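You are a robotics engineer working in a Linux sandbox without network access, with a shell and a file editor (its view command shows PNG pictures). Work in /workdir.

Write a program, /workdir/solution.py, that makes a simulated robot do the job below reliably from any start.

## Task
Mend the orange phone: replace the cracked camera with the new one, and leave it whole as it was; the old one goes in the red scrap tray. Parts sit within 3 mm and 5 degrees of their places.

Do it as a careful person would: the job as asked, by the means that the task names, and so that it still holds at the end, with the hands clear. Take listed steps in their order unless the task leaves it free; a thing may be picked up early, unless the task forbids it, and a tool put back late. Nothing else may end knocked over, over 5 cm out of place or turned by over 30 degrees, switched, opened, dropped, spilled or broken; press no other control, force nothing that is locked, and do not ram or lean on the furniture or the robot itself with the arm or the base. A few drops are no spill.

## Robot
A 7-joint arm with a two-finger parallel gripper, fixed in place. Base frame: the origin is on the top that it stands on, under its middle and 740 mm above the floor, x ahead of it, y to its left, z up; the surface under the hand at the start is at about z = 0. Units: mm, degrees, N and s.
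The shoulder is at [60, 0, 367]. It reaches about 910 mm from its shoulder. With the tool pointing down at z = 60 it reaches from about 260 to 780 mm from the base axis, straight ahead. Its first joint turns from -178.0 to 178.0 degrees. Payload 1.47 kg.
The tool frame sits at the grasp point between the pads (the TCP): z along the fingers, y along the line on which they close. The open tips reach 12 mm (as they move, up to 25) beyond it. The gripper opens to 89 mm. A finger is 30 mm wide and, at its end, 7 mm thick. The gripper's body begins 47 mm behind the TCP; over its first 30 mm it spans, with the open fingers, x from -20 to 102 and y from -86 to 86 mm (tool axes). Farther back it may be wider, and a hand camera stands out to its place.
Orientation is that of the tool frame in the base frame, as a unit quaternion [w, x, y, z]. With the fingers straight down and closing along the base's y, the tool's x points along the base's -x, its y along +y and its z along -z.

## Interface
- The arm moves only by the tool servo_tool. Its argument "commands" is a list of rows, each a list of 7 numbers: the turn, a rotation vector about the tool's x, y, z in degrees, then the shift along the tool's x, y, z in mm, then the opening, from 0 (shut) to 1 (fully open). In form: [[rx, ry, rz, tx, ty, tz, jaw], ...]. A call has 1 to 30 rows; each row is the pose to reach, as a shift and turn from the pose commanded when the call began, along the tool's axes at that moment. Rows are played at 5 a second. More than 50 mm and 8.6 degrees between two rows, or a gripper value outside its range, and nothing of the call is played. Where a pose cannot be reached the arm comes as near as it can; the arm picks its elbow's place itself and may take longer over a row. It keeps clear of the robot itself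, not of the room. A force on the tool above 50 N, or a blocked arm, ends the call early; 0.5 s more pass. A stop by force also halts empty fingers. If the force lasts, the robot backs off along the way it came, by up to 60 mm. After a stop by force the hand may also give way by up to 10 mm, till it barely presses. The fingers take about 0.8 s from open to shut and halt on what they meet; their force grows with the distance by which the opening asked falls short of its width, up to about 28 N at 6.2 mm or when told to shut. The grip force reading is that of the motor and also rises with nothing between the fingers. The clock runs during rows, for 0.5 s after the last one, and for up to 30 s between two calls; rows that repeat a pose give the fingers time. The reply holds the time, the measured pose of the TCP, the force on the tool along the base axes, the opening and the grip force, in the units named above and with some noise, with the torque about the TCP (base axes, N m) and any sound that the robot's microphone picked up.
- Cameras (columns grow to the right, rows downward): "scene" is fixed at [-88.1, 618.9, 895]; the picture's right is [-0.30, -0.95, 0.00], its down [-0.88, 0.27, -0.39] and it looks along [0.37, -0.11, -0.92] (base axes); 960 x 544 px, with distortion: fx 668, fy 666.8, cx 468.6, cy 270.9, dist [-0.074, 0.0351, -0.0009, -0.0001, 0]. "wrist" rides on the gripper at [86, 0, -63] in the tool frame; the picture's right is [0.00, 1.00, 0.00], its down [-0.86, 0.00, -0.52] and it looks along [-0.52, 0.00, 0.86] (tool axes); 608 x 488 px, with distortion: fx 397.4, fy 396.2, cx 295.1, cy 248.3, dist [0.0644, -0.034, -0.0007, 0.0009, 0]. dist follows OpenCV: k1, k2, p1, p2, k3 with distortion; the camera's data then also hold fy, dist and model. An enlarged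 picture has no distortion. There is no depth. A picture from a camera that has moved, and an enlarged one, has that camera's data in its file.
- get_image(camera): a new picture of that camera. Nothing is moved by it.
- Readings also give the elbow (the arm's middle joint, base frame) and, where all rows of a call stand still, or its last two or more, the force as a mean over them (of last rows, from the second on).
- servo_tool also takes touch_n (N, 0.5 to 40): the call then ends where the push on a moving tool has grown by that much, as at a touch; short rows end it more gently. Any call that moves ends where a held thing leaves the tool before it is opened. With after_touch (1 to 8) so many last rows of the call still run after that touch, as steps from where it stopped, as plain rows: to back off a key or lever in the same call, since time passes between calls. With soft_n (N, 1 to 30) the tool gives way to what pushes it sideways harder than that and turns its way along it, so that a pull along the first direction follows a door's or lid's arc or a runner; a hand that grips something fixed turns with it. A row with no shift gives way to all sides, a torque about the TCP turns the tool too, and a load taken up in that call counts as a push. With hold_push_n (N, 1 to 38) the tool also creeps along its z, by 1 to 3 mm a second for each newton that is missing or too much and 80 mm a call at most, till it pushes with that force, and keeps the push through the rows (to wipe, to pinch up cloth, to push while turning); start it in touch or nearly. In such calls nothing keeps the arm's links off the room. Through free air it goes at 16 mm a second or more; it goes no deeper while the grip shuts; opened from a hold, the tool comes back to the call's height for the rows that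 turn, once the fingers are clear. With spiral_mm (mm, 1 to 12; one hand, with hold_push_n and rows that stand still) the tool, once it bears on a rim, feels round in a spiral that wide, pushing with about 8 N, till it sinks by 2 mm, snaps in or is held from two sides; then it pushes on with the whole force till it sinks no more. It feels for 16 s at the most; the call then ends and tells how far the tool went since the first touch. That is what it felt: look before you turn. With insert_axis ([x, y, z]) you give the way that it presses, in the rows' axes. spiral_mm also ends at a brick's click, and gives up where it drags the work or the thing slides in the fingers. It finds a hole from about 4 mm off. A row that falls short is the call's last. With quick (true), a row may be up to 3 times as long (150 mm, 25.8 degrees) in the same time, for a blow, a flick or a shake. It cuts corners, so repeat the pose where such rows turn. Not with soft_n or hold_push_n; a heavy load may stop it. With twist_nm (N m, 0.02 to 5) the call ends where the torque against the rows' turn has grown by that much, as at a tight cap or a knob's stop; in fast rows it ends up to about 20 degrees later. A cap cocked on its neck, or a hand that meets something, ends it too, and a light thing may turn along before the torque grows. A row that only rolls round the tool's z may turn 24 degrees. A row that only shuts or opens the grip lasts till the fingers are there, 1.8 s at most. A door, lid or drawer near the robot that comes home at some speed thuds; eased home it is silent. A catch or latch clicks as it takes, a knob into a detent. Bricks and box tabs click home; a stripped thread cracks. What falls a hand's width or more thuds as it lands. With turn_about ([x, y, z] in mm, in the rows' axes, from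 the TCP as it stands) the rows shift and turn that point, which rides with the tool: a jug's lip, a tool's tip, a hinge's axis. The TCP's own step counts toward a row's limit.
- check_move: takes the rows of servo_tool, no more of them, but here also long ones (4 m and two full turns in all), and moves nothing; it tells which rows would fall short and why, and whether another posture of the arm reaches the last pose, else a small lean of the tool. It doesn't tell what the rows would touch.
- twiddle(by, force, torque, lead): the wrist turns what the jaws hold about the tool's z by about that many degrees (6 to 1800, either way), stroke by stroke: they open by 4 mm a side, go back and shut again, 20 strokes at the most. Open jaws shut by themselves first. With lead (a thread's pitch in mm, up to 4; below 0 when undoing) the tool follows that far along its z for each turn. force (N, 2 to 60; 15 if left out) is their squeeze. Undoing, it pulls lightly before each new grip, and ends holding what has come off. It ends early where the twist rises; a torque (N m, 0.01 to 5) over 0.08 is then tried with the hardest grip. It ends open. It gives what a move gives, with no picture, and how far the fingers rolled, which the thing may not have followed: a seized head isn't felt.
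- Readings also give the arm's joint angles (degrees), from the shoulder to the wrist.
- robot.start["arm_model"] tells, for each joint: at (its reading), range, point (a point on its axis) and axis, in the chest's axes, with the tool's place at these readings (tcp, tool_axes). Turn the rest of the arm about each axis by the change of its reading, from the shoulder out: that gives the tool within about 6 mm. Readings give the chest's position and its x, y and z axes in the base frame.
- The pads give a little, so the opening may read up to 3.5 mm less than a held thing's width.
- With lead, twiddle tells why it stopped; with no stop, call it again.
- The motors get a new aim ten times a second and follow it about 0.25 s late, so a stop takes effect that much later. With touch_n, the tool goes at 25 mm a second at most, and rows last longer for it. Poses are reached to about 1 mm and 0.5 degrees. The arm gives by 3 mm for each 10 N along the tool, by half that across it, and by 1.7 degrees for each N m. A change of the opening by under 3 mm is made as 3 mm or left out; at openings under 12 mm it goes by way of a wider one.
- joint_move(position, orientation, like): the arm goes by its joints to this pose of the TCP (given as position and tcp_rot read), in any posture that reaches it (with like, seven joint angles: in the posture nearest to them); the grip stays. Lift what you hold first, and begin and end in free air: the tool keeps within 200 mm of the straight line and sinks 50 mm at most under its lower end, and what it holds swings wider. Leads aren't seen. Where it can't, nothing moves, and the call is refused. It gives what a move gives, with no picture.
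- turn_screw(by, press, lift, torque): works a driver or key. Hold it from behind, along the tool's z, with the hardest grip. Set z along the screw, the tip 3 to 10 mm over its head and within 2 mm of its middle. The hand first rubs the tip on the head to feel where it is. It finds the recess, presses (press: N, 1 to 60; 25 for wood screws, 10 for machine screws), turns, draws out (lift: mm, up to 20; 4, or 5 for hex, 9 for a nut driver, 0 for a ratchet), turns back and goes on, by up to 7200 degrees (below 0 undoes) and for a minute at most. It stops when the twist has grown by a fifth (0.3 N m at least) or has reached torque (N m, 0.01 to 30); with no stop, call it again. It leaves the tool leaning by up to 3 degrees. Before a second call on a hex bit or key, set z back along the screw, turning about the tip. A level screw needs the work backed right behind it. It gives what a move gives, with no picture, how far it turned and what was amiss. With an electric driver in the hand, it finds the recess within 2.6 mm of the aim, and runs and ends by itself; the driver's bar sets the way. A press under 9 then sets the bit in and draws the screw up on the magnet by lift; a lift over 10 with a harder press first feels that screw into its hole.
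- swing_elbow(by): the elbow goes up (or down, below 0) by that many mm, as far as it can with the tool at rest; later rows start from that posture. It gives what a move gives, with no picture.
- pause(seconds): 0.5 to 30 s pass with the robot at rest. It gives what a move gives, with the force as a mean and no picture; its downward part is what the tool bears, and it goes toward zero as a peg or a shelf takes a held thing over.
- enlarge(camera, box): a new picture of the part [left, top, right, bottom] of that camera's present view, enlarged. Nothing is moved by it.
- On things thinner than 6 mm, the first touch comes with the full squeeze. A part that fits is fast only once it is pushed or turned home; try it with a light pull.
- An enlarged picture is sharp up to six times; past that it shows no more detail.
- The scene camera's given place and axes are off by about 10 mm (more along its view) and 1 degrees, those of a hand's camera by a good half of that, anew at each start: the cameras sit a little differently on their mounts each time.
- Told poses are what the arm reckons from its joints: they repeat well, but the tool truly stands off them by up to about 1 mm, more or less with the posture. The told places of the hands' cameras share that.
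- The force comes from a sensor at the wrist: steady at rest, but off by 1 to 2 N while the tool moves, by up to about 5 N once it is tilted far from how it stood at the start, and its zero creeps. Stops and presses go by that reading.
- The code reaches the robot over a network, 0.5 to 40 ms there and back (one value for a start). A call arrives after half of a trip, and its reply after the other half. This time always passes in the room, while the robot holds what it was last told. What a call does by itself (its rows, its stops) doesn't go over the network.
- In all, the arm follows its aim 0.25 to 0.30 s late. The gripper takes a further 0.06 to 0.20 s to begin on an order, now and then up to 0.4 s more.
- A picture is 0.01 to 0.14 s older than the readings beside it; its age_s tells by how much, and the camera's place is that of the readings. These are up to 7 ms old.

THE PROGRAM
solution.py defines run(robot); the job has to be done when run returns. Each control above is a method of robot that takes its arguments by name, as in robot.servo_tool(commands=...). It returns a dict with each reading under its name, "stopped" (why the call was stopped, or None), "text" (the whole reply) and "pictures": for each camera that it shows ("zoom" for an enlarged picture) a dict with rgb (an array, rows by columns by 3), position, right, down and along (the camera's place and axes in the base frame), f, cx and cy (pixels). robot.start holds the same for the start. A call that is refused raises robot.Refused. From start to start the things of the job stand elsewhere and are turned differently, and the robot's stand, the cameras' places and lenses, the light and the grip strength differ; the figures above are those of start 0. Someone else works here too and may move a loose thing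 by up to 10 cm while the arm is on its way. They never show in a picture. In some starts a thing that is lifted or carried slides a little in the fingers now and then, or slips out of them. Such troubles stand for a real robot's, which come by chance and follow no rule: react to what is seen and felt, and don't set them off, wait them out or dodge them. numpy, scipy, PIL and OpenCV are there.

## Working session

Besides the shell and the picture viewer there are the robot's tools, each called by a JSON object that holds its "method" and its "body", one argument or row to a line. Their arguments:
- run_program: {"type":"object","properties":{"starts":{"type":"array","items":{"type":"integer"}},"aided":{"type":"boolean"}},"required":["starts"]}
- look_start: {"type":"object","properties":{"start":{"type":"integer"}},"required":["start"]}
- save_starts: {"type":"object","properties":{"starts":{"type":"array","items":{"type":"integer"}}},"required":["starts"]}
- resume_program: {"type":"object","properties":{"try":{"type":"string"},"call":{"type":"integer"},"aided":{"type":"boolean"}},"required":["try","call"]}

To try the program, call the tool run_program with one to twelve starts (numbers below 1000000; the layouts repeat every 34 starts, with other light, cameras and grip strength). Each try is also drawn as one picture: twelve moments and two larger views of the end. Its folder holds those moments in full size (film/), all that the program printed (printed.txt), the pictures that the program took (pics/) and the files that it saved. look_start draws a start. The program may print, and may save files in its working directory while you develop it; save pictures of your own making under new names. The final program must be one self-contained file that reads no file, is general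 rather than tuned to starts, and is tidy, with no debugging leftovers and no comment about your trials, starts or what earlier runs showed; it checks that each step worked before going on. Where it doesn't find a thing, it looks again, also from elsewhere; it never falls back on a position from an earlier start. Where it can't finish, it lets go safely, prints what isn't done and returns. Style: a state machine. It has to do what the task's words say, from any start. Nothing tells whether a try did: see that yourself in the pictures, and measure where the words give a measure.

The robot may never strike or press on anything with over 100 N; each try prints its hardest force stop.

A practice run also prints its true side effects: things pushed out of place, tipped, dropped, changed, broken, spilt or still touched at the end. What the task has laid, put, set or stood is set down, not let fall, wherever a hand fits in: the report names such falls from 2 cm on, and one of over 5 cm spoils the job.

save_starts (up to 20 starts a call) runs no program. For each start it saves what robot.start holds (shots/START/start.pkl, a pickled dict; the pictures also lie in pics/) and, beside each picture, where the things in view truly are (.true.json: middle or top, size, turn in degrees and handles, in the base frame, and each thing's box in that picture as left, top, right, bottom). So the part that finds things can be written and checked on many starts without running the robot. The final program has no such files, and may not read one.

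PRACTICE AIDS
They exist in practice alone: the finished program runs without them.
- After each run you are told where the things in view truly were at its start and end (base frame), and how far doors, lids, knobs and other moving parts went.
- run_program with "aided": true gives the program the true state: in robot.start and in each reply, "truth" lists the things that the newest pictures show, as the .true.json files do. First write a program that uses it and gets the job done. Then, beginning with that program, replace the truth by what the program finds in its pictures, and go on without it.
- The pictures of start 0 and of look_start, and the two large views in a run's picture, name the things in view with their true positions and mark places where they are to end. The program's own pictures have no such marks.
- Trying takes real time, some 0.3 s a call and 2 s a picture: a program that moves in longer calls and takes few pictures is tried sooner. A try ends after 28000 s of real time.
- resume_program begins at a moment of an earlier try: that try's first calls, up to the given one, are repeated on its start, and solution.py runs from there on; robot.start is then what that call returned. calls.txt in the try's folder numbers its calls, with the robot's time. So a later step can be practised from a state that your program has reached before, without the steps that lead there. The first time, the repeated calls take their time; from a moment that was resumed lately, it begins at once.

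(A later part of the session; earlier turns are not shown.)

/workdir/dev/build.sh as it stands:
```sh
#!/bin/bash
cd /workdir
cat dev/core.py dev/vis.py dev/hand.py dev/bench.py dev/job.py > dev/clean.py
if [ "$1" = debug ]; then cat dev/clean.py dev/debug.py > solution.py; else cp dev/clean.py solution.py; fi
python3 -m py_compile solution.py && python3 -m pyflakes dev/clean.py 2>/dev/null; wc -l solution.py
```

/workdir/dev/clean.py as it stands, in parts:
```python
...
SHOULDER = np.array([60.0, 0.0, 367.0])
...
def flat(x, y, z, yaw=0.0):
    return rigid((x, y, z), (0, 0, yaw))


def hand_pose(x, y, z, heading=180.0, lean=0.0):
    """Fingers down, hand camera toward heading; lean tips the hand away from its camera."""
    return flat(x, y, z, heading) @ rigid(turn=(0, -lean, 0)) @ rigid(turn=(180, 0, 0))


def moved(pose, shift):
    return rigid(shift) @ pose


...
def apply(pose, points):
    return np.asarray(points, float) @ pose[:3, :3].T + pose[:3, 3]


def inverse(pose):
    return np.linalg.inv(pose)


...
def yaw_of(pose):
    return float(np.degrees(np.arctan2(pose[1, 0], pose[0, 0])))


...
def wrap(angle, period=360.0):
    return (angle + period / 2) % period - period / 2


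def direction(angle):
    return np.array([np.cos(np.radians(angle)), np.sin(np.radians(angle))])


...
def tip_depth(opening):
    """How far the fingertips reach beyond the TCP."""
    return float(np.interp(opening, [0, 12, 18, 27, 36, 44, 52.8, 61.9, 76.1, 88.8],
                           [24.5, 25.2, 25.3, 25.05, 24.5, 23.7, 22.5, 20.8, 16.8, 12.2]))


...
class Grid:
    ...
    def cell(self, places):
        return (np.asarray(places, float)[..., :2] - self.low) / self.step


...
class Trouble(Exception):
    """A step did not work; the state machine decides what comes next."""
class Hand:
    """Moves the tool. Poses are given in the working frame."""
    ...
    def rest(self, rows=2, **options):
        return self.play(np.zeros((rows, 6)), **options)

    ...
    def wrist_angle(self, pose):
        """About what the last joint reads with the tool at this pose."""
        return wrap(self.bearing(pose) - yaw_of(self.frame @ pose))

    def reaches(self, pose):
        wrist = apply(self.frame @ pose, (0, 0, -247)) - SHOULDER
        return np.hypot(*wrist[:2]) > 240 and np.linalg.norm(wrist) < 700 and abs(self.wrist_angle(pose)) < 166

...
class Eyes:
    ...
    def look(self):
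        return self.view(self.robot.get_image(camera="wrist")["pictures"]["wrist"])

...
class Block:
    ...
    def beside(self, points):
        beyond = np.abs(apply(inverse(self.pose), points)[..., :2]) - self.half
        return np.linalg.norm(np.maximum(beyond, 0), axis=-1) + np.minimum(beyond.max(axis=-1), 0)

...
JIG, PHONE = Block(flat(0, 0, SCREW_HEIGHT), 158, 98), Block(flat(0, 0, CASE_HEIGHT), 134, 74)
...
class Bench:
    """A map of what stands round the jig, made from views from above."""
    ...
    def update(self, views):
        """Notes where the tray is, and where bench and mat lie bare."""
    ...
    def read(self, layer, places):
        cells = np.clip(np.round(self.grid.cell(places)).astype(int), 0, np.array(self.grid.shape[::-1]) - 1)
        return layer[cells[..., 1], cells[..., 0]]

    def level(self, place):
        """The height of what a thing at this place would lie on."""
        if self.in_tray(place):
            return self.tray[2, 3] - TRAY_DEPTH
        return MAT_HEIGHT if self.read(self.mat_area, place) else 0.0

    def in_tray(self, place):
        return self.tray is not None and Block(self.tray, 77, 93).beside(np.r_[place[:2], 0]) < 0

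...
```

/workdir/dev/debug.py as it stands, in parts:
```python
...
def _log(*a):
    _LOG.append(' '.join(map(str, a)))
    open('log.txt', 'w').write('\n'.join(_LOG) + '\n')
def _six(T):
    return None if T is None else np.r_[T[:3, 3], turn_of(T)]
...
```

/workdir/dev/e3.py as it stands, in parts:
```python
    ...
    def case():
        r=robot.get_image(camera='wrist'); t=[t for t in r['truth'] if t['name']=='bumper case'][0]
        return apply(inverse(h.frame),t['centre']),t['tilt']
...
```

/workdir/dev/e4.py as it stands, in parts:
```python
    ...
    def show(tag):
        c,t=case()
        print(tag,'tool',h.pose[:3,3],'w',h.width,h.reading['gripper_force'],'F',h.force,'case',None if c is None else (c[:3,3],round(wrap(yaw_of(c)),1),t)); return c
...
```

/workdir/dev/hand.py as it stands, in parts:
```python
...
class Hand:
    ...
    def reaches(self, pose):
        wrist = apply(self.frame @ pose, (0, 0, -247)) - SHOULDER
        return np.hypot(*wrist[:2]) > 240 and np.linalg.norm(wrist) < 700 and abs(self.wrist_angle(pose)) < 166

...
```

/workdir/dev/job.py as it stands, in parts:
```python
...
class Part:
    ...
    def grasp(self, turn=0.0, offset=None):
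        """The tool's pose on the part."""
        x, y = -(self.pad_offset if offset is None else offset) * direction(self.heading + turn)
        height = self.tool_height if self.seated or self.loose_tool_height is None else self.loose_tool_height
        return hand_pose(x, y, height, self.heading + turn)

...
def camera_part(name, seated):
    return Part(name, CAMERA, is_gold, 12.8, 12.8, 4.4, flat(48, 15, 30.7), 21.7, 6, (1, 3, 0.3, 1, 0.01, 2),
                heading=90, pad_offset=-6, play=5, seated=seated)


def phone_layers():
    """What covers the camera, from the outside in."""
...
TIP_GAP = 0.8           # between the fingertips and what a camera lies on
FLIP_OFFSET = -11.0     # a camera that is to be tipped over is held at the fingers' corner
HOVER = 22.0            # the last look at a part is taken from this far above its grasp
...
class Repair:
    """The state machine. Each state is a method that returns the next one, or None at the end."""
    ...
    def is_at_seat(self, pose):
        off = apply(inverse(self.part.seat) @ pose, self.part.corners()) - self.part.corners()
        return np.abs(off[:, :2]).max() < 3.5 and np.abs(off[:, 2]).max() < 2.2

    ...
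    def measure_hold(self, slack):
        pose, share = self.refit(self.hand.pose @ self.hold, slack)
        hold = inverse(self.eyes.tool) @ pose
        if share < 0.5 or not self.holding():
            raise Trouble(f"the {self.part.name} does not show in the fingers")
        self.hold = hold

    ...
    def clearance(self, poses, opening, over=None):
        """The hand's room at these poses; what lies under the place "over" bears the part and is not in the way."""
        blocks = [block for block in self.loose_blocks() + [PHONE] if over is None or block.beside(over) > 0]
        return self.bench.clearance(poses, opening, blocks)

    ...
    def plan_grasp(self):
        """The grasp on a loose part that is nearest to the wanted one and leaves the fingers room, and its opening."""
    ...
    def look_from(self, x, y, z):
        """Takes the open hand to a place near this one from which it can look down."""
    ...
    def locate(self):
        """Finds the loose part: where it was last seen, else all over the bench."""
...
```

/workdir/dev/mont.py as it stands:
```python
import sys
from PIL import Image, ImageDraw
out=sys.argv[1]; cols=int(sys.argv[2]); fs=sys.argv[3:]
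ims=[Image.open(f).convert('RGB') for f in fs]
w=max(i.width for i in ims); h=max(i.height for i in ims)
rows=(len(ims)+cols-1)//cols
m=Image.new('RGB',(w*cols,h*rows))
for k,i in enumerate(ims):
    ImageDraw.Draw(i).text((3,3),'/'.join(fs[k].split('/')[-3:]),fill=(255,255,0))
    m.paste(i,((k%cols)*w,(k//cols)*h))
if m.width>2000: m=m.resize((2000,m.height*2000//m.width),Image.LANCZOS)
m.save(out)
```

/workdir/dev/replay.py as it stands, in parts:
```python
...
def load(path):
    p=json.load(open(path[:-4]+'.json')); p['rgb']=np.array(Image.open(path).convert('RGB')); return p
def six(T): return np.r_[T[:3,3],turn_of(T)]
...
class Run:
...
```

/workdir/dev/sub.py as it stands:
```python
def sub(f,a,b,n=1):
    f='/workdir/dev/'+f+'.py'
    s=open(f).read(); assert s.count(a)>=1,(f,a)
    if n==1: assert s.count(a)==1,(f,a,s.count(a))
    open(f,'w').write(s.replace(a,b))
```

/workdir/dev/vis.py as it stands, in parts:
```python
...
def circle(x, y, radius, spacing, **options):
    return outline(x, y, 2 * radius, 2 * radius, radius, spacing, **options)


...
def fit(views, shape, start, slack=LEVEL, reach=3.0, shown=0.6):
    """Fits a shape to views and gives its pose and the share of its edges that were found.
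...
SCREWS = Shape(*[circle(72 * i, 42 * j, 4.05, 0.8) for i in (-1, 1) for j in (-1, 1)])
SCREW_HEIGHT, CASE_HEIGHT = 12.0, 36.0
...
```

```bash
cd /workdir/dev; python3 - <<'EOF'
from sub import sub
sub('job','''        for twist in (0, 0.6, -0.6):
            self.measure_hold(part.slack)''','''        for twist in (0, 0.6, -0.6):
            self.sight_jig()
            self.measure_hold(part.slack)''')
sub('job','''        pose, share = self.refit(part.seat, part.slack)
        part.seated =''','''        self.sight_jig()
        pose, share = self.refit(part.seat, part.slack)
        part.seated =''')
sub('job','''        if part.is_flat:
            place, share = self.refit(''','''        if part.is_flat:
            if JIG.beside(place[:3, 3]) < 0:
                self.sight_jig()
            place, share = self.refit(''')
sub('job','''        case = self.layers[0]
        self.part = self.old
        self.locate()
        self.scrapped = self.bench.in_tray(self.old.place[:3, 3])
        self.part = case
        self.look_from(0, 0, 160)
        pose, share = self.refit(case.seat, case.slack)
        if share < 0.5 or not self.is_at_seat(pose):
            raise Trouble(f"the {case.name} does not sit right")
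        return''','''        self.locate()
        self.scrapped = self.bench.in_tray(self.old.place[:3, 3])
        return''')
sub('job','return self.layers[0], self.final_check','return self.old, self.final_check')
sub('job','''    def refit(self, guess''','''    def sight_jig(self):
        """The told pose of the tool strays with the arm's posture: fits the frame to the jig's screws if they show."""
        self.hand.rest(1)
        view, pose = self.eyes.look(), flat(0, 0, SCREW_HEIGHT)
        for reach in (3.5, 1.5):
            pose, share = fit([view], SCREWS, pose, (3, 3, 3, 0.01, 0.01, 0.2), reach, 1.0)
        if share > 0.4:
            self.hand.frame = self.hand.frame @ flat(*pose[:2, 3], pose[2, 3] - SCREW_HEIGHT, yaw_of(pose))

    def refit(self, guess''')
sub('debug','''_unload = Hand.unload''','''_sj = Repair.sight_jig
def _s(self):
    f = self.hand.frame; _sj(self); _log('    jig', _six(inverse(f) @ self.hand.frame)[[0, 1, 2, 5]] if f is not self.hand.frame else 'unseen', np.array(self.hand.reading['joint angles']).round())
Repair.sight_jig = _s
_unload = Hand.unload''')
EOF
cd ..; cut -c1-200 runs/049_start7/log.txt | sed -n '1,8p;22,200p'
```

```text
find_phone new camera call 0 t 0.0
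measure_jig new camera call 2 t 1.4
    survey 29 tray [-136.2   15.1   15.7    0.     0.   170.6]
check_new_camera new camera call 29 t 34.6
    inspect_camera 42 [157.  16.   4.] -> [159.9  16.4   4.4   0.    0.   34.4] up truth [160.8  16.9   2. ] top 5.0 yaw -146.0 tilt 0
    survey 47 tray [-136.    15.    15.7    0.     0.   170.6]
pull_off bumper case call 47 t 50.9
    refit 51 [-0.9  0.2 36.   0.  -0.  -0. ] share 0.96 moved [-0.9  0.2  0.   0.  -0.  -0. ] truth [ 0.3  0.7 31. ] top 37.0 yaw 0.0 tilt 0
     # 92 {'touch_n': 3} [  -9.1 -200.4   27.2] F [0.6 0.3 0.9] w 58.0  stopped in row 9: touch
    release 94 [  -9.6 -199.6   11.9    0.     0.    -0.1]
    survey 100 tray [-136.    15.5   15.7    0.     0.   170.5]
pull_off top shield call 100 t 126.8
    refit 104 [36.8  0.4 33.  -0.  -0.   0. ] share 0.92 moved [ 0.1  0.4 -0.  -0.  -0.   0. ] truth [37.1  0.7 29. ] top 34.0 yaw 0.0 tilt 0
    grip 112 tool [36.4  0.9 51.2] head -180 w 54.1 hold [-0.4 -0.5 18.2]
    refit 114 [36.6  0.5 32.7  0.  -0.   0.2] share 0.90 moved [-0.2  0.1 -0.3  0.   0.   0.2] truth [37.1  0.7 29. ] top 34.0 yaw 0.0 tilt 0
     # 115 {} [36.8  0.4 67.7] F [ 0.1  0.3 -0.3] w 54.1 pop 
lay_aside top shield call 115 t 146.1
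     # 117 {'touch_n': 6} [  89.7 -115.9   35.8] F [ 0.8 -0.3  0.9] w 0.0  stopped in row 12: the held thing left the tool
!! 117 the top shield did not come to rest
recover top shield call 117 t 152.3
    release 120 [  89.7 -115.3   10.6    0.     0.    -0.3]
    survey 126 tray [-136.5   15.3   15.7    0.     0.   170.6]
fetch top shield call 126 t 163.8
    inspect_layer 129 [  89.7 -115.3   10.6    0.     0.    -0.3] -> [  90.2 -115.6   10.6    0.     0.    -0.8] truth [  90.8 -115.3    7. ] top 11.0 yaw -1.0 tilt 0
pick_up top shield call 129 t 168.8
    refit 132 [  90.  -115.9   10.6   -0.     0.    -0.8] share 0.91 moved [-0.2 -0.3 -0.  -0.   0.   0. ] truth [  90.8 -115.3    7. ] top 11.0 yaw -1.0 tilt 0
    grip 140 tool [  90.3 -115.4   29. ] head 179 w 54.1 hold [ 0.4 -0.6 18.4]
lay_aside top shield call 141 t 183.3
     # 145 {'touch_n': 3} [  90.8 -189.5   29.1] F [0.7 0.8 0.6] w 54.1  stopped in row 9: touch
    release 147 [  90.3 -190.1   10.6    0.     0.    -0.2]
    survey 153 tray [-138.7   16.6   15.3    0.     0.   170.5]
pull_off lens bracket call 153 t 203.6
    refit 157 [47.9  0.3 32.2  0.  -0.   0. ] share 0.79 moved [-0.1  0.3  0.   0.  -0.   0. ] truth [48.4  0.7 30. ] top 33.0 yaw 0.0 tilt 0
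    grip 164 tool [47.6  0.7 51.4] head -180 w 47.9 hold [-0.3 -0.4 19.2]
    refit 166 [47.3  0.2 32.3  0.  -0.  -0.1] share 0.80 moved [-0.6 -0.1  0.1  0.  -0.  -0.1] truth [48.4  0.7 30. ] top 33.0 yaw 0.0 tilt 0
     # 167 {} [48.   0.6 65.5] F [ 0.3  0.6 -0.2] w 47.9 pop 
lay_aside lens bracket call 167 t 221.7
     # 170 {'touch_n': 3} [  79.7 -110.6   26.7] F [0.4 0.8 0.8] w 47.9  stopped in row 8: touch
    release 172 [  79.4 -109.9    7.6    0.     0.    -0.2]
    survey 178 tray [-136.4   15.1   15.7    0.     0.   170.7]
pull_off cracked camera call 178 t 239.6
    refit 182 [48.8 14.6 30.7  0.  -0.  -0.1] share 0.99 moved [ 0.8 -0.4 -0.   0.  -0.  -0.1] truth [48.4 14.8 29. ] top 31.0 yaw 0.0 tilt 0
     # 187 {'touch_n': 3} [48.9 20.8 51.8] F [ 0.3 -0.1  0.7] w 17.7  stopped in row 3: touch
     # 189 {} [48.9 20.7 53.1] F [0.2 0.4 0.5] w 12.8 pop 
    grip 190 tool [48.9 20.7 53. ] head 90 w 12.8 hold [-6.1  0.1 22.1]
    refit 192 [49.1 14.8 30.9  0.  -0.   0.4] share 0.97 moved [ 0.3  0.2 -0.   0.  -0.   0.5] truth [49.1 15.5 29. ] top 32.0 yaw 0.0 tilt 0
scrap cracked camera call 193 t 260.1
     # 197 {'touch_n': 3} [-129.8   19.9   30. ] F [0.3 0.4 0.6] w 12.8  stopped in row 10: touch
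    release 199 [-128.7   14.7    8.1    0.     0.     0.4]
    survey 206 tray [-135.9   15.3   15.8    0.     0.   170.7]
fetch cracked camera call 206 t 281.7
    inspect_camera 212 [-128.7   14.7    8.1] -> [-129.7   13.9    8.2    0.     0.    -0.2] up truth [-129.1   14.1    6. ] top 9.0 yaw 0.0 tilt 0
    survey 217 tray [-136.1   15.1   15.8    0.     0.   170.5]
fetch new camera call 217 t 294.0
    inspect_camera 223 [159.9  16.4   4.4] -> [160.1  16.5   4.4   0.    0.   34.3] up truth [160.8  16.9   2. ] top 5.0 yaw -146.0 tilt 0
pick_up new camera call 223 t 301.1
!! 223 the fingers have no room round the new camera
recover new camera call 223 t 301.1
    survey 230 tray [-136.2   15.3   15.8    0.     0.   170.6]
fetch new camera call 230 t 308.4
    inspect_camera 236 [160.1  16.5   4.4] -> [159.9  16.5   4.4   0.    0.   34.4] up truth [160.8  16.9   2. ] top 5.0 yaw -146.0 tilt 0
pick_up new camera call 236 t 315.4
!! 236 the fingers have no room round the new camera
```

```bash
cd /workdir; cat > /tmp/a.py <<'EOF'
exec(open('/workdir/dev/replay.py').read())
r=Run('049_start7',True); print(six(r.frame))
fs=[f for f in r.files if 'wrist' in f]; print([os.path.basename(f) for f in fs[:14]])
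vs=[r.view(f) for f in fs[9:11]]
b=Bench(vs); img,seen=b.update(vs)
im=np.clip(img*1.3,0,255).astype(np.uint8); im[b.tall]=im[b.tall]//2+np.array([100,0,100],np.uint8)
c=b.grid.cell([160,16.5]).astype(int); im=cv2.resize(im,None,fx=2,fy=2); cv2.circle(im,(int(c[0])*2,int(c[1])*2),8,(0,255,0),1)
Image.fromarray(im[::-1]).save('/tmp/p.png')
print(b.read(b.tall_gap,np.array([160,16.5,0])), [six(p.pose) for p in b.posts])
class H(Hand):
    def __init__(s): s.frame=r.frame
h=H()
for yaw in (34,124,214,304):
    p=hand_pose(160,16.5,26,yaw); w=apply(r.frame@p,(0,0,-247))-SHOULDER
    print(yaw,h.reaches(p),np.linalg.norm(w),h.wrist_angle(p),b.clearance([p],19,[]))
EOF
python3 /tmp/a.py; python3 dev/mont.py /tmp/m1.png 2 /tmp/p.png runs/049_start7/pics/000_scene.png
```

```text
049_start7 error [ 2.13 -0.79  4.86  0.33 -0.64  0.5 ] jig [-2.69 -1.12  0.    0.    0.   -0.77] share 0.89
[ 282.74 -593.3     0.     -0.     -0.   -135.  ]
['000_wrist.png', '005_wrist.png', '006_wrist.png', '009_wrist.png', '013_wrist.png', '016_wrist.png', '020_wrist.png', '023_wrist.png', '027_wrist.png', '031_wrist.png', '034_wrist.png', '052_wrist.png', '055_wrist.png', '085_wrist.png']
32.0 [array([-60., 124.,  11.,   0.,   0.,   0.])]
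34 False 734.3169349233141 20.585832562109573 [-5.]
124 False 734.3169349233141 -69.4141674378904 [-5.]
214 False 734.3169349233141 -159.4141674378904 [-5.]
304 False 734.3169349233141 110.58583256210954 [-5.]
```

View /tmp/m1.png

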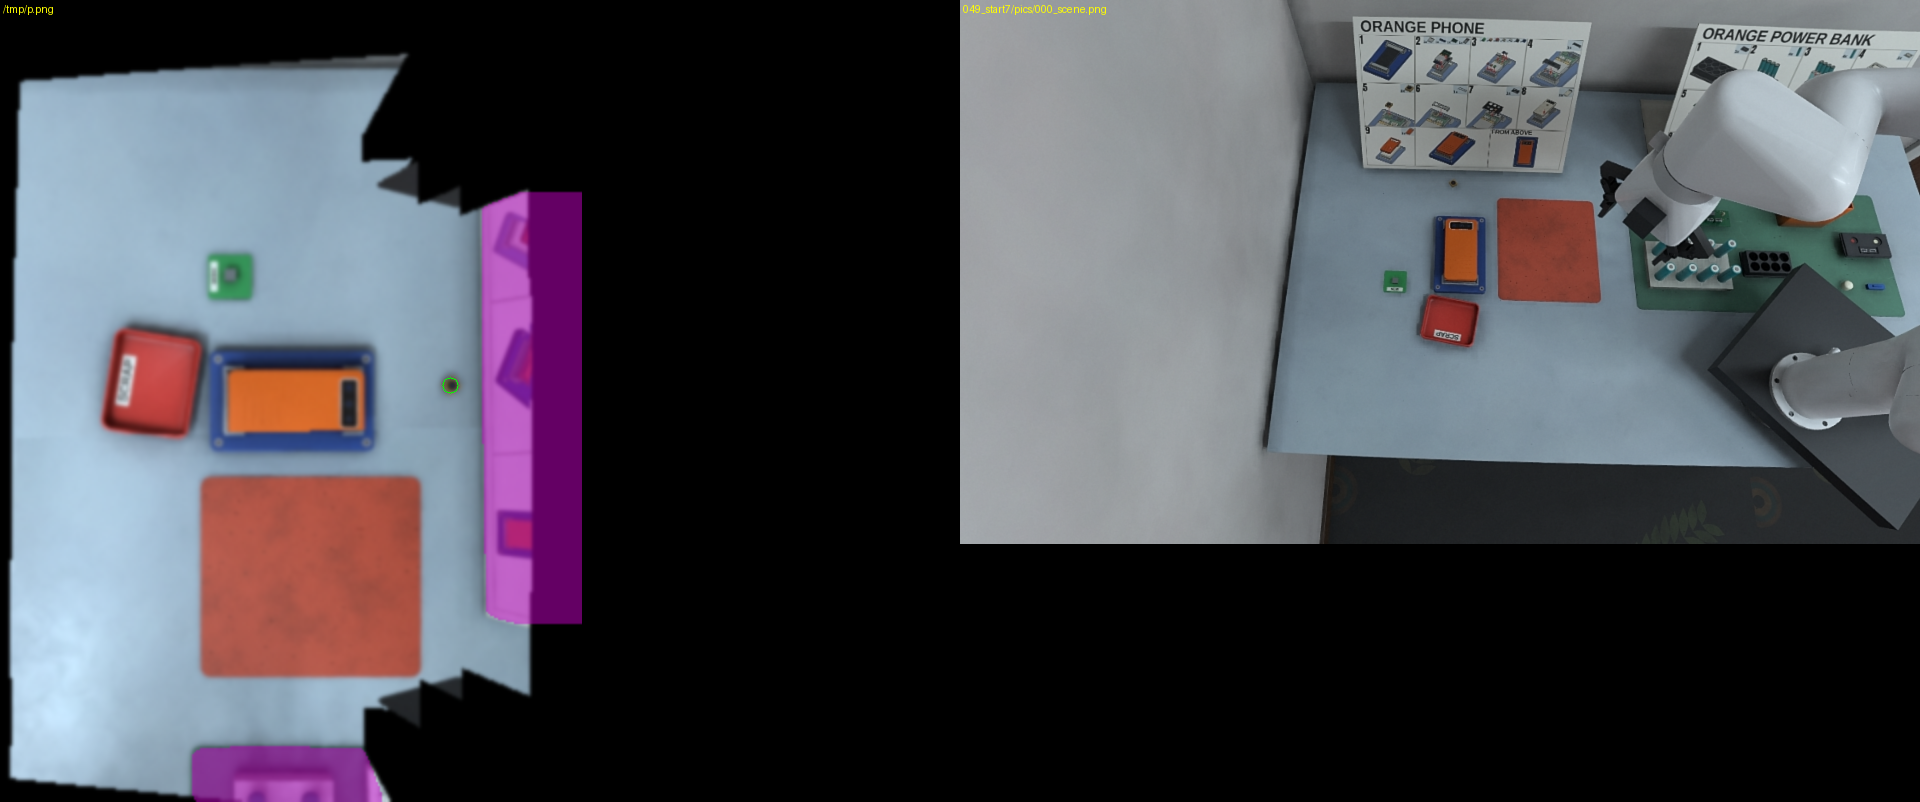

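```bash
cd /workdir; cat > /tmp/a.py <<'EOF'
import json,glob,numpy as np
for k in range(20):
    T={}
    for f in glob.glob(f'shots/{k}/pics/*.true.json'):
        d=json.load(open(f)); d=d if isinstance(d,list) else d.get('things',d)
        for t in d: T[t['name']]=t
    if k==0: print(list(T))
    c=T.get('bumper case'); n=T.get('new camera'); tr=[v for kk,v in T.items() if 'tray' in kk and 'scrap' in kk]
    if not c: print(k,'nocase'); continue
    a=np.radians(c['yaw']+90); R=np.array([[np.cos(a),np.sin(a)],[-np.sin(a),np.cos(a)]])
    loc=lambda t:(R@(np.array(t['centre'][:2])-c['centre'][:2])).round()
    rad=lambda t:round(np.hypot(t['centre'][0]-60,t['centre'][1]))
    sh=(R@(np.array([60,0])-c['centre'][:2])).round()
    print(k,'phone r',rad(c),'shoulder',sh,'| cam',(loc(n),rad(n),n['tilt']) if n else None,'| tray',(loc(tr[0]),rad(tr[0])) if tr else None, '| leaf',[(loc(v)) for kk,v in T.items() if 'leaf' in kk or 'sheet' in kk or 'manual' in kk])
EOF
python3 /tmp/a.py | sed 's/array//g'; python3 -c "
import pickle;s=pickle.load(open('shots/7/start.pkl','rb'));print(s['arm_model'])" | cut -c1-1500
```

```text
['opened chassis', 'rear shell', 'new camera', 'bumper case', 'red scrap tray', 'round cell']
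{'at': [-77.6, -12.66, 5.09, 132.26, 1.29, 60.36, 106.67], 'range': [[-175.0, 175.0], [-116.0, 118.0], [-175.0, 175.0], [-3.0, 181.0], [-175.0, 175.0], [-95.0, 178.0], [-175.0, 175.0]], 'point': [[60.0, 0.0, 0.0], [60.0, 0.0, 0.0], [46.2, 62.7, 285.9], [61.7, 13.9, 297.4], [160.1, -307.4, 195.3], [160.1, -307.4, 195.3], [182.0, -380.2, 98.3]], 'axis': [[0.0, 0.0, 1.0], [0.9767, 0.2147, 0.0], [-0.0471, 0.214, 0.9757], [0.9542, 0.2985, -0.0195], [0.2503, -0.8323, -0.4946], [0.9577, 0.2879, 0.0001], [0.0, 0.0001, -1.0]], 'slides': [False, False, False, False, False, False, False], 'tcp': [182.0, -380.1, -51.5], 'tool_axes': [[-1.0, -0.0011, 0.0], [-0.0011, 1.0, 0.0001], [0.0, 0.0001, -1.0]]}Traceback (most recent call last):
  File "/tmp/a.py", line 14, in <module>
    print(k,'phone r',rad(c),'shoulder',sh,'| cam',(loc(n),rad(n),n['tilt']) if n else None,'| tray',(loc(tr[0]),rad(tr[0])) if tr else None, '| leaf',[(loc(v)) for kk,v in T.items() if 'leaf' in kk or 'sheet' in kk or 'manual' in kk])
                                                                                                      ~~~^^^^^^^
  File "/tmp/a.py", line 11, in <lambda>
    loc=lambda t:(R@(np.array(t['centre'][:2])-c['centre'][:2])).round()
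                              ~^^^^^^^^^^
KeyError: 'centre'
```

```bash
cd /workdir; python3 - <<'EOF'
from PIL import Image
import glob
fs=sorted(glob.glob('runs/049_start7/film/*.png')); print([ (f[-12:],Image.open(f).size) for f in fs])
EOF
python3 dev/mont.py /tmp/m1.png 2 runs/049_start7/film/0[2357]*.png
```

```text
[('lm/00_0s.png', (640, 400)), ('m/01_13s.png', (640, 400)), ('m/02_37s.png', (640, 400)), ('m/03_55s.png', (640, 400)), ('m/04_73s.png', (640, 400)), ('m/05_98s.png', (640, 400)), ('/06_118s.png', (640, 400)), ('/07_152s.png', (640, 400)), ('/08_181s.png', (640, 400)), ('/09_214s.png', (640, 400)), ('/10_269s.png', (640, 400)), ('/11_315s.png', (640, 400))]
```

View /tmp/m1.png

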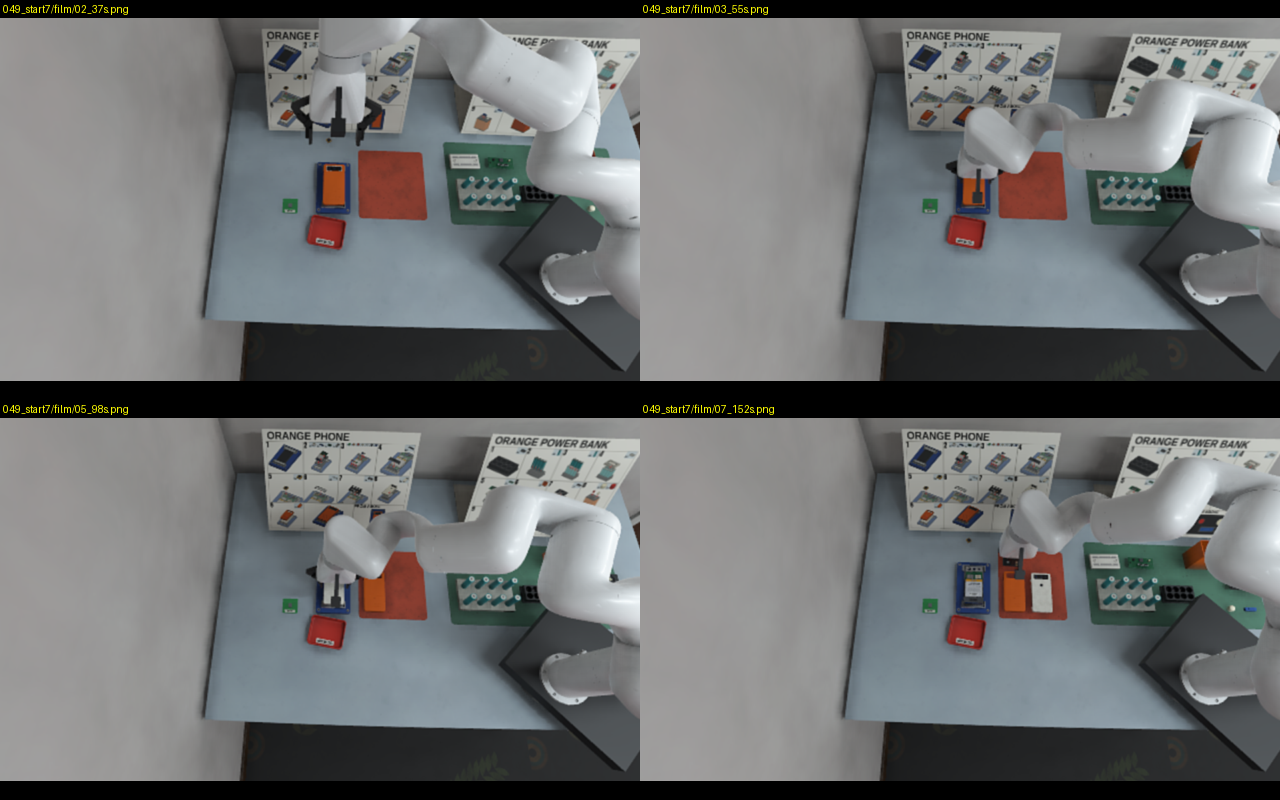

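```bash
cd /workdir; sed -i "s/for t in d: T\[t\['name'\]\]=t/for t in d:\n            if 'centre' in t: T[t['name']]=t\n            else: print(k,t)/" /tmp/a.py; python3 /tmp/a.py | sed 's/array//g' | cut -c1-220 | awk '!/^[0-9]+ \{/ || n++<2'
```

```text
0 {'name': 'red scrap tray', 'top': [275.0, 665.0, 4.0], 'size': [92.0, 76.0], 'yaw': -90.0}
0 {'name': 'red scrap tray', 'top': [275.0, 665.0, 4.0], 'size': [92.0, 76.0], 'yaw': -90.0}
['opened chassis', 'rear shell', 'new camera', 'bumper case', 'round cell']
0 phone r 544 shoulder [-160. -520.] | cam (([92., 48.]), 621, 0) | tray None | leaf []
1 phone r 510 shoulder [-220. -460.] | cam (([-124.,  -25.]), 445, 0) | tray None | leaf []
2 phone r 441 shoulder [-228. -378.] | cam (([-122.,   51.]), 441, 0) | tray None | leaf [([255.,  71.])]
3 phone r 441 shoulder [-228. -378.] | cam (([  37., -110.]), 376, 0) | tray (([137.,  13.]), 534) | leaf [([298., -20.])]
4 phone r 510 shoulder [-220. -460.] | cam (([-165.,   22.]), 485, 0) | tray None | leaf [([ 299., -615.])]
5 phone r 529 shoulder [-228. -478.] | cam (([ 6., 98.]), 621, 0) | tray (([-153.,   18.]), 501) | leaf []
6 phone r 510 shoulder [-220. -460.] | cam (([-143.,  111.]), 576, 0) | tray None | leaf [([ 299., -615.])]
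7 phone r 634 shoulder [-262. -578.] | cam (([161.,  16.]), 729, 0) | tray (([-137.,   17.]), 608) | leaf []
8 phone r 529 shoulder [-228. -478.] | cam (([-127.,   62.]), 549, 0) | tray (([ -22., -111.]), 421) | leaf []
9 phone r 575 shoulder [-228. -528.] | cam (([-161.,   86.]), 617, 0) | tray (([ -47., -116.]), 450) | leaf []
10 phone r 529 shoulder [-228. -478.] | cam (([-119.,  -27.]), 464, 0) | tray (([ 52., 100.]), 642) | leaf [([301.,  46.])]
11 phone r 372 shoulder [-177. -327.] | cam (([148.,  62.]), 508, 0) | tray (([ 14., 165.]), 529) | leaf [([283.,  16.])]
12 phone r 575 shoulder [-228. -528.] | cam (([ 4., 88.]), 657, 0) | tray None | leaf [([274., -80.])]
13 phone r 663 shoulder [-212. -628.] | cam (([ 42., -58.]), 624, 61) | tray (([-134.,    1.]), 634) | leaf [([236., -40.])]
14 phone r 399 shoulder [-228. -328.] | cam (([-95.,  54.]), 404, 0) | tray (([ 55., 144.]), 551) | leaf []
15 phone r 575 shoulder [-228. -528.] | cam (([ 39., -93.]), 510, 0) | tray (([ 28., 121.]), 697) | leaf [([258., -76.])]
16 phone r 484 shoulder [-228. -427.] | cam (([ 78., 174.]), 674, 0) | tray (([-159.,   46.]), 478) | leaf [([268., -81.])]
17 phone r 484 shoulder [-228. -427.] | cam (([ 80., -66.]), 475, 180) | tray (([ 39., 122.]), 611) | leaf [([245., -28.])]
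18 phone r 544 shoulder [-160. -520.] | cam (([-120.,  -57.]), 465, 0) | tray (([ 70., 122.]), 682) | leaf []
19 phone r 575 shoulder [-228. -528.] | cam (([-88., 148.]), 690, 0) | tray (([-142.,  -47.]), 488) | leaf [([260.,  -3.])]
```

```bash
cd /workdir/dev; python3 - <<'EOF'
from sub import sub
sub('bench','''    body = [(x, y, -47) for x in (-20, 40, 102) for y in (-86, 0, 86)]
    body += [(x, y, z) for x in (-55, 105) for y in (-55, 0, 55) for z in (-77, -130, -200)]
    return np.array(fingers), np.array(body, float)''','''    linkage = product((-20, 20), (-86, -43, 0, 43, 86), (-47,))
    camera = product((60, 104), (-28, 28), (-47, -77))
    wrist = [(*(58 * direction(angle)), z) for angle in range(0, 360, 30) for z in (-77, -130, -200)]
    return np.array(fingers), np.array([*linkage, *camera, *wrist], float)''')
sub('job','''    def grasp(self, turn=0.0, offset=None):
        """The tool's pose on the part."""
        x, y = -(self.pad_offset if offset is None else offset) * direction(self.heading + turn)
        height = self.tool_height if self.seated or self.loose_tool_height is None else self.loose_tool_height
        return hand_pose(x, y, height, self.heading + turn)
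''','''    def grasp(self, turn=0.0, offset=None, lean=0.0):
        """The tool's pose on the part; the fingers' lowest corner goes as deep with a lean as without."""
        pose, depth = hand_pose(0, 0, 0, self.heading + turn, lean), tip_depth(self.width)
        x, y, _ = apply(pose, (self.pad_offset if offset is None else offset, 0, depth))
        lowest = apply(pose, [(-15, 0, depth), (15, 0, depth)])[:, 2].min()
        height = self.tool_height if self.seated or self.loose_tool_height is None else self.loose_tool_height
        return moved(pose, (-x, -y, height - depth - lowest))
''')
sub('job','''            options = list(product(sides, offsets))
            poses = [part.place @ part.grasp(side + skew, offset) for side, offset in options]
            for (side, offset), pose, room in zip(options, poses, self.clearance(poses, opening, over)):
                cost = (abs(offset - wanted) / 3 + abs(skew) / 6 + abs(wrap(yaw_of(pose) - part.heading)) / 200
                        + 2 * max(4 - room, 0) + 2 * (side != 0 and not part.is_camera))
                if cost < best_cost and room > 0 and self.hand.reaches(pose):
                    best, best_cost = (side, skew, offset, opening), cost
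''','''            options = [(side, *stance) for side in sides for stance in stances]
            poses = [part.place @ part.grasp(side + skew, offset, lean) for side, offset, lean in options]
            for (side, offset, lean), pose, room in zip(options, poses, self.clearance(poses, opening, over)):
                cost = (abs(offset - wanted) / 3 + abs(skew) / 6 + abs(wrap(yaw_of(pose) - part.heading)) / 200
                        + abs(lean) / 2 + 2 * max(4 - room, 0) + 2 * (side != 0 and not part.is_camera))
                if cost < best_cost and room > 0 and self.hand.reaches(pose):
                    best, best_cost = (side, skew, offset, lean, opening), cost
''')
sub('job','''        offsets = [wanted, *np.linspace(-1, 1, 13) * (8 + 0.4 * part.length)]
''','''        stances = [(offset, 0) for offset in (wanted, *np.linspace(-1, 1, 13) * (8 + 0.4 * part.length))]
        stances += [(side * CORNER_OFFSET, side * lean) for side in (1, -1) for lean in (6, 10, 14, 18, 24)]
''')
sub('job','''        side, skew, offset, opening = best''','''        side, skew, offset, lean, opening = best''')
sub('job','''return part.grasp(side + skew, offset), opening''','''return part.grasp(side + skew, offset, lean), opening''')
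sub('job','''            heading = yaw_of(flat(0, 0, 0) @ inverse(self.hold)) if not part.is_camera else part.heading
            stances = [(heading, 0), (heading + 180, 0)]''','''            heading = part.heading if part.is_camera else yaw_of(inverse(self.hold))
            stances = [(heading, self.lean_of_hold()), (heading + 180, self.lean_of_hold())]''')
sub('job','''    def is_held_square(self):''','''    def lean_of_hold(self):
        """The hand's lean at which the part lies level."""
        return float(np.degrees(np.arcsin(self.hold[0, 2])))

    def is_held_square(self):''')
sub('job','''abs(self.hold[0, 3] - FLIP_OFFSET) < 3:''','''abs(self.hold[0, 3] - FLIP_OFFSET) < 3 and abs(self.lean_of_hold()) < 3:''')
sub('job','''FLIP_OFFSET = -11.0     # a camera that is to be tipped over is held at the fingers' corner''','''FLIP_OFFSET = -11.0     # a leaning hand holds a part at the corner of its fingers''')
EOF
sed -i 's/FLIP_OFFSET = -11.0     #/CORNER_OFFSET = -11.0   #/; s/FLIP_OFFSET/CORNER_OFFSET/g' job.py
cat > /tmp/a.py <<'EOF'
exec(open('/workdir/dev/replay.py').read())
r=Run('049_start7',True)
fs=[f for f in r.files if 'wrist' in f]
rep=Repair.__new__(Repair); rep.bench=Bench([r.view(f) for f in fs[9:11]])
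h=rep.hand=Hand.__new__(Hand); h.frame=r.frame
rep.layers=phone_layers(); rep.old,rep.new=camera_part('o',True),camera_part('n',False); rep.part=rep.new
for x,yaw in ((160,34.4),(160,0),(160,60),(170,20),(175,45)):
    rep.new.place=flat(x,16.5,4.4,yaw)
    try:
        g,o=rep.plan_grasp(); P=rep.new.place@g; rep.hold=inverse(g); print(P[:3,3],yaw_of(P),rep.lean_of_hold(),o,rep.clearance([P],o),rep.hold[:3,3])
    except Trouble as t: print(t)
EOF
python3 /tmp/a.py; cd /workdir; grep -H 'left the tool' runs/0{3[1-9],4[39]}*/log.txt | cut -c6-150
```

```text
049_start7 error [ 2.13 -0.79  4.86  0.33 -0.64  0.5 ] jig [-2.69 -1.12  0.    0.    0.   -0.77] share 0.89
[164.23  18.24  28.98] -157.60000000000005 -14.0 21.68155893186003 [4.] [10.38  0.   22.74]
[164.47  17.45  28.98] -168.00000000000003 -13.999999999999998 21.68155893186003 [6.] [10.38  0.   22.74]
[164.53  17.14  28.98] -172.0 -13.999999999999998 24.467004530334467 [6.] [10.38 -0.   22.74]
the fingers have no room round the n
the fingers have no room round the n
032_start1/log.txt:     # 403 {} [  -9.4 -198.5   28.1] F [-0.  -0.2  0.8] w 54.9  stopped in row 4: the held thing left the tool
032_start17/log.txt:     # 56 {} [ 81.3 -62.9  29.4] F [-0.5 -0.8  1.1] w 0.0  stopped in row 2: the held thing left the tool
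033_start13/log.txt:     # 173 {} [47.   0.  55.9] F [-2.4  1.2  7.7] w 0.0  stopped in row 2: the held thing left the tool
033_start13/log.txt:     # 175 {} [47.5  0.  56. ] F [0.2 0.1 0.7] w 0.0  stopped in row 1: the held thing left the tool
033_start13/log.txt:     # 468 {} [  -5.7 -179.5   31. ] F [-0.3 -0.2  1.1] w 39.2  stopped in row 2: the held thing left the tool
033_start8/log.txt:     # 202 {} [47.3 21.1 66.9] F [0.2 0.  0.3] w 0.0  stopped in row 12: the held thing left the tool
033_start8/log.txt:!! 202 a move was cut short (stopped in row 12: the held thing left the tool; the commanded pose is now the measured one)
043_start3/log.txt:     # 200 {} [45.6  2.3 67.2] F [0.4 0.  0.1] w 0.0  stopped in row 8: the held thing left the tool
043_start3/log.txt:!! 200 a move was cut short (stopped in row 8: the held thing left the tool; the commanded pose is now the measured one)
043_start5/log.txt:     # 135 {} [  74.1 -190.3   66.4] F [-0.2  0.2  0.1] w 33.9  stopped in row 12: the held thing left the tool
043_start5/log.txt:!! 135 a move was cut short (stopped in row 12: the held thing left the tool; the commanded pose is now the measured one)
049_start7/log.txt:     # 117 {'touch_n': 6} [  89.7 -115.9   35.8] F [ 0.8 -0.3  0.9] w 0.0  stopped in row 12: the held thing left the tool
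```

```bash
cd /workdir; sed -i 's/np.linalg.norm(wrist) < 700/np.linalg.norm(wrist) < 708/' dev/hand.py; dev/build.sh debug
```

```text
1624 solution.py
```

{"method": "run_program", "body": {
  "starts": [7,0,9,3,11,19],
  "aided": true
}}

```text
start 7: the program ran to its end; ended at 760 s after 565 calls; force stops 0; side effects: none; picture: runs/050_start7/film.png
truly, at the start (base frame, mm): opened chassis middle [283.0, -594.0, 23.0], turned 135.0 degrees; rear shell middle [283.0, -594.0, 30.0], turned 135.0 degrees; new camera middle [181.0, -719.0, 2.0], turned -11.0 degrees; bumper case middle [283.0, -594.0, 31.0], turned 135.0 degrees; red scrap tray top [392.0, -509.0, 4.0], turned -54.0 degrees; round cell middle [32.0, -293.0, 35.0], turned 135.0 degrees; round cell middle [-5.0, -330.0, 35.0], turned -175.0 degrees; round cell middle [2.0, -264.0, 35.0], turned -125.0 degrees; round cell middle [-27.0, -234.0, 35.0], turned -25.0 degrees; round cell middle [-64.0, -271.0, 35.0], turned 25.0 degrees; scrap tray middle [392.0, -509.0, 8.0], turned -54.0 degrees; round cell middle [-57.0, -204.0, 35.0], turned 75.0 degrees; round cell middle [-94.0, -241.0, 35.0], turned 125.0 degrees
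truly, at the end (base frame, mm): opened chassis middle [283.0, -594.0, 23.0], turned 135.0 degrees; rear shell middle [283.0, -594.0, 30.0], turned 135.0 degrees; bumper case middle [283.0, -594.0, 31.0], turned 136.0 degrees; cracked camera middle [388.0, -513.0, 6.0], turned 135.0 degrees; red scrap tray top [392.0, -509.0, 4.0], turned -54.0 degrees; scrap tray middle [392.0, -509.0, 8.0], turned -54.0 degrees; repair leaflet middle [78.0, -796.0, 133.0], turned 136.0 degrees
226 lay_aside the new camera did not come to rest
calls 565 t 760.3 real 638

start 0: the program ran to its end; ended at 626 s after 492 calls; force stops 0; side effects: none; picture: runs/050_start0/film.png
truly, at the start (base frame, mm): opened chassis middle [220.0, 520.0, 23.0], turned -90.0 degrees; rear shell middle [220.0, 520.0, 30.0], turned -90.0 degrees; new camera middle [312.0, 568.0, 2.0], turned 46.0 degrees; bumper case middle [220.0, 520.0, 31.0], turned -90.0 degrees; red scrap tray top [275.0, 665.0, 4.0], turned -90.0 degrees; round cell middle [185.0, 130.0, 35.0], turned -90.0 degrees; round cell middle [237.0, 130.0, 35.0], turned -40.0 degrees
truly, at the end (base frame, mm): opened chassis middle [220.0, 520.0, 23.0], turned -90.0 degrees; rear shell middle [220.0, 520.0, 30.0], turned -90.0 degrees; bumper case middle [220.0, 520.0, 31.0], turned -90.0 degrees; cracked camera middle [268.0, 664.0, 6.0], turned -90.0 degrees; red scrap tray top [275.0, 665.0, 4.0], turned -90.0 degrees; scrap tray middle [275.0, 665.0, 8.0], turned -90.0 degrees; repair leaflet middle [481.0, 493.0, 133.0], turned -79.0 degrees
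calls 492 t 626.0 real 520

start 9: the program ran to its end; ended at 612 s after 464 calls; force stops 0; side effects: none; picture: runs/050_start9/film.png
truly, at the start (base frame, mm): opened chassis middle [594.0, 212.0, 23.0], turned -135.0 degrees; rear shell middle [594.0, 212.0, 30.0], turned -135.0 degrees; new camera middle [541.0, 386.0, 2.0], turned -170.0 degrees; bumper case middle [594.0, 212.0, 31.0], turned -135.0 degrees; red scrap tray top [479.0, 163.0, 6.0], turned 178.0 degrees; round cell middle [330.0, -76.0, 35.0], turned -85.0 degrees; contact plate middle [380.0, -139.0, 19.0], turned -133.0 degrees; round cell middle [300.0, -105.0, 35.0], turned 15.0 degrees; round cell middle [293.0, -39.0, 35.0], turned -135.0 degrees; round cell middle [264.0, -69.0, 35.0], turned -35.0 degrees; round cell middle [271.0, -135.0, 35.0], turned 115.0 degrees; round cell middle [234.0, -98.0, 35.0], turned 65.0 degrees; round cell middle [241.0, -165.0, 35.0], turned -145.0 degrees; charger board middle [298.0, -221.0, 19.0], turned -137.0 degrees; round cell middle [204.0, -128.0, 35.0], turned 165.0 degrees; scrap tray middle [479.0, 163.0, 10.0], turned 178.0 degrees
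truly, at the end (base frame, mm): rear shell middle [594.0, 212.0, 30.0], turned -135.0 degrees; bumper case middle [594.0, 212.0, 31.0], turned -135.0 degrees; cracked camera middle [476.0, 155.0, 8.0], turned -135.0 degrees; red scrap tray top [479.0, 163.0, 6.0], turned 178.0 degrees; scrap tray middle [479.0, 163.0, 10.0], turned 178.0 degrees; repair leaflet middle [795.0, 81.0, 133.0], turned -127.0 degrees; round cell middle [293.0, -39.0, 35.0], turned -135.0 degrees; round cell middle [330.0, -76.0, 35.0], turned -85.0 degrees; contact plate middle [380.0, -139.0, 19.0], turned -133.0 degrees; round cell middle [264.0, -69.0, 35.0], turned -35.0 degrees; round cell middle [234.0, -98.0, 35.0], turned 65.0 degrees
calls 464 t 611.8 real 518

start 3: the program ran to its end; ended at 407 s after 305 calls; force stops 0; side effects: mend can is still touched; picture: runs/050_start3/film.png
truly, at the start (base frame, mm): opened chassis middle [488.0, 106.0, 23.0], turned -135.0 degrees; rear shell middle [488.0, 106.0, 30.0], turned -135.0 degrees; new camera middle [436.0, 2.0, 4.0], turned -103.0 degrees; bumper case middle [488.0, 106.0, 31.0], turned -135.0 degrees; red scrap tray top [594.0, 18.0, 4.0], turned -123.0 degrees; repair leaflet middle [685.0, -119.0, 133.0], turned -135.0 degrees; scrap tray middle [594.0, 18.0, 8.0], turned -123.0 degrees
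truly, at the end (base frame, mm): opened chassis middle [488.0, 106.0, 23.0], turned -135.0 degrees; customer board middle [514.0, 80.0, 26.0], turned -135.0 degrees; lower board middle [454.0, 140.0, 26.0], turned -135.0 degrees; fitted battery middle [480.0, 113.0, 28.0], turned -135.0 degrees; top shield middle [408.0, 188.0, 5.0], turned -135.0 degrees; speaker box middle [454.0, 140.0, 29.0], turned -135.0 degrees; rear shell middle [587.0, 150.0, 5.0], turned -135.0 degrees; new camera middle [529.0, 85.0, 30.0], turned -135.0 degrees; second camera middle [522.0, 71.0, 29.0], turned -135.0 degrees; third camera middle [512.0, 61.0, 29.0], turned -135.0 degrees; chip can middle [514.0, 96.0, 29.0], turned -135.0 degrees; sim reader middle [498.0, 79.0, 29.0], turned -135.0 degrees; buzzer motor middle [466.0, 152.0, 29.0], turned -135.0 degrees; usb socket middle [454.0, 140.0, 29.0], turned -135.0 degrees; audio jack middle [442.0, 128.0, 29.0], turned -135.0 degrees; bumper case middle [369.0, -21.0, 8.0], turned -135.0 degrees
259 check_seat the new camera does not sit right
281 pick_up a finger met something beside the new camera
305 pick_up a finger met something beside the new camera
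debug stop
calls 305 t 407.0 real 337

start 11: the program ran to its end; ended at 574 s after 465 calls; force stops 0; side effects: none; picture: runs/050_start11/film.png
truly, at the start (base frame, mm): rear shell middle [417.0, 106.0, 30.0], turned -135.0 degrees; new camera middle [566.0, 45.0, 2.0], turned -32.0 degrees; bumper case middle [417.0, 106.0, 31.0], turned -135.0 degrees; red scrap tray top [544.0, 213.0, 4.0], turned -126.0 degrees; repair leaflet middle [628.0, -83.0, 133.0], turned -135.0 degrees; scrap tray middle [544.0, 213.0, 8.0], turned -126.0 degrees
truly, at the end (base frame, mm): rear shell middle [417.0, 106.0, 30.0], turned -135.0 degrees; bumper case middle [417.0, 106.0, 31.0], turned -135.0 degrees; cracked camera middle [539.0, 217.0, 6.0], turned -135.0 degrees; red scrap tray top [544.0, 213.0, 4.0], turned -126.0 degrees; scrap tray middle [544.0, 213.0, 8.0], turned -126.0 degrees; repair leaflet middle [628.0, -83.0, 133.0], turned -135.0 degrees
calls 465 t 574.4 real 487

start 19: the program ran to its end; ended at 345 s after 261 calls; force stops 0; side effects: mend main camera is still touched; picture: runs/050_start19/film.png
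truly, at the start (base frame, mm): opened chassis middle [594.0, 212.0, 23.0], turned -135.0 degrees; rear shell middle [594.0, 212.0, 30.0], turned -135.0 degrees; new camera middle [636.0, 379.0, 2.0], turned -136.0 degrees; bumper case middle [594.0, 212.0, 31.0], turned -135.0 degrees; red scrap tray top [460.0, 279.0, 4.0], turned -146.0 degrees; round cell middle [330.0, -76.0, 35.0], turned -85.0 degrees; round cell middle [293.0, -39.0, 35.0], turned -135.0 degrees; contact plate middle [380.0, -139.0, 19.0], turned -133.0 degrees; round cell middle [300.0, -105.0, 35.0], turned 15.0 degrees; round cell middle [264.0, -69.0, 35.0], turned -35.0 degrees; round cell middle [271.0, -135.0, 35.0], turned 115.0 degrees; round cell middle [234.0, -98.0, 35.0], turned 65.0 degrees; repair leaflet middle [776.0, 26.0, 133.0], turned -130.0 degrees; round cell middle [241.0, -165.0, 35.0], turned -145.0 degrees; scrap tray middle [460.0, 279.0, 8.0], turned -146.0 degrees; round cell middle [204.0, -128.0, 35.0], turned 165.0 degrees
truly, at the end (base frame, mm): opened chassis middle [594.0, 212.0, 23.0], turned -135.0 degrees; customer board middle [620.0, 186.0, 26.0], turned -135.0 degrees; fitted battery middle [587.0, 220.0, 28.0], turned -135.0 degrees; lens bracket middle [518.0, 19.0, 5.0], turned -135.0 degrees; top shield middle [577.0, 66.0, 7.0], turned -135.0 degrees; speaker box middle [560.0, 246.0, 29.0], turned -135.0 degrees; rear shell middle [447.0, 77.0, 7.0], turned -135.0 degrees; new camera middle [632.0, 381.0, 2.0], turned -136.0 degrees; second camera middle [628.0, 177.0, 29.0], turned -135.0 degrees; chip can middle [620.0, 202.0, 29.0], turned -135.0 degrees; sim reader middle [604.0, 185.0, 29.0], turned -135.0 degrees; bumper case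 middle [503.0, 134.0, 8.0], turned -135.0 degrees; repair leaflet middle [776.0, 26.0, 133.0], turned -130.0 degrees
211 pick_up the fingers missed the new camera
236 pick_up the fingers missed the new camera
261 pick_up the fingers missed the new camera
debug stop
calls 261 t 344.8 real 259
```

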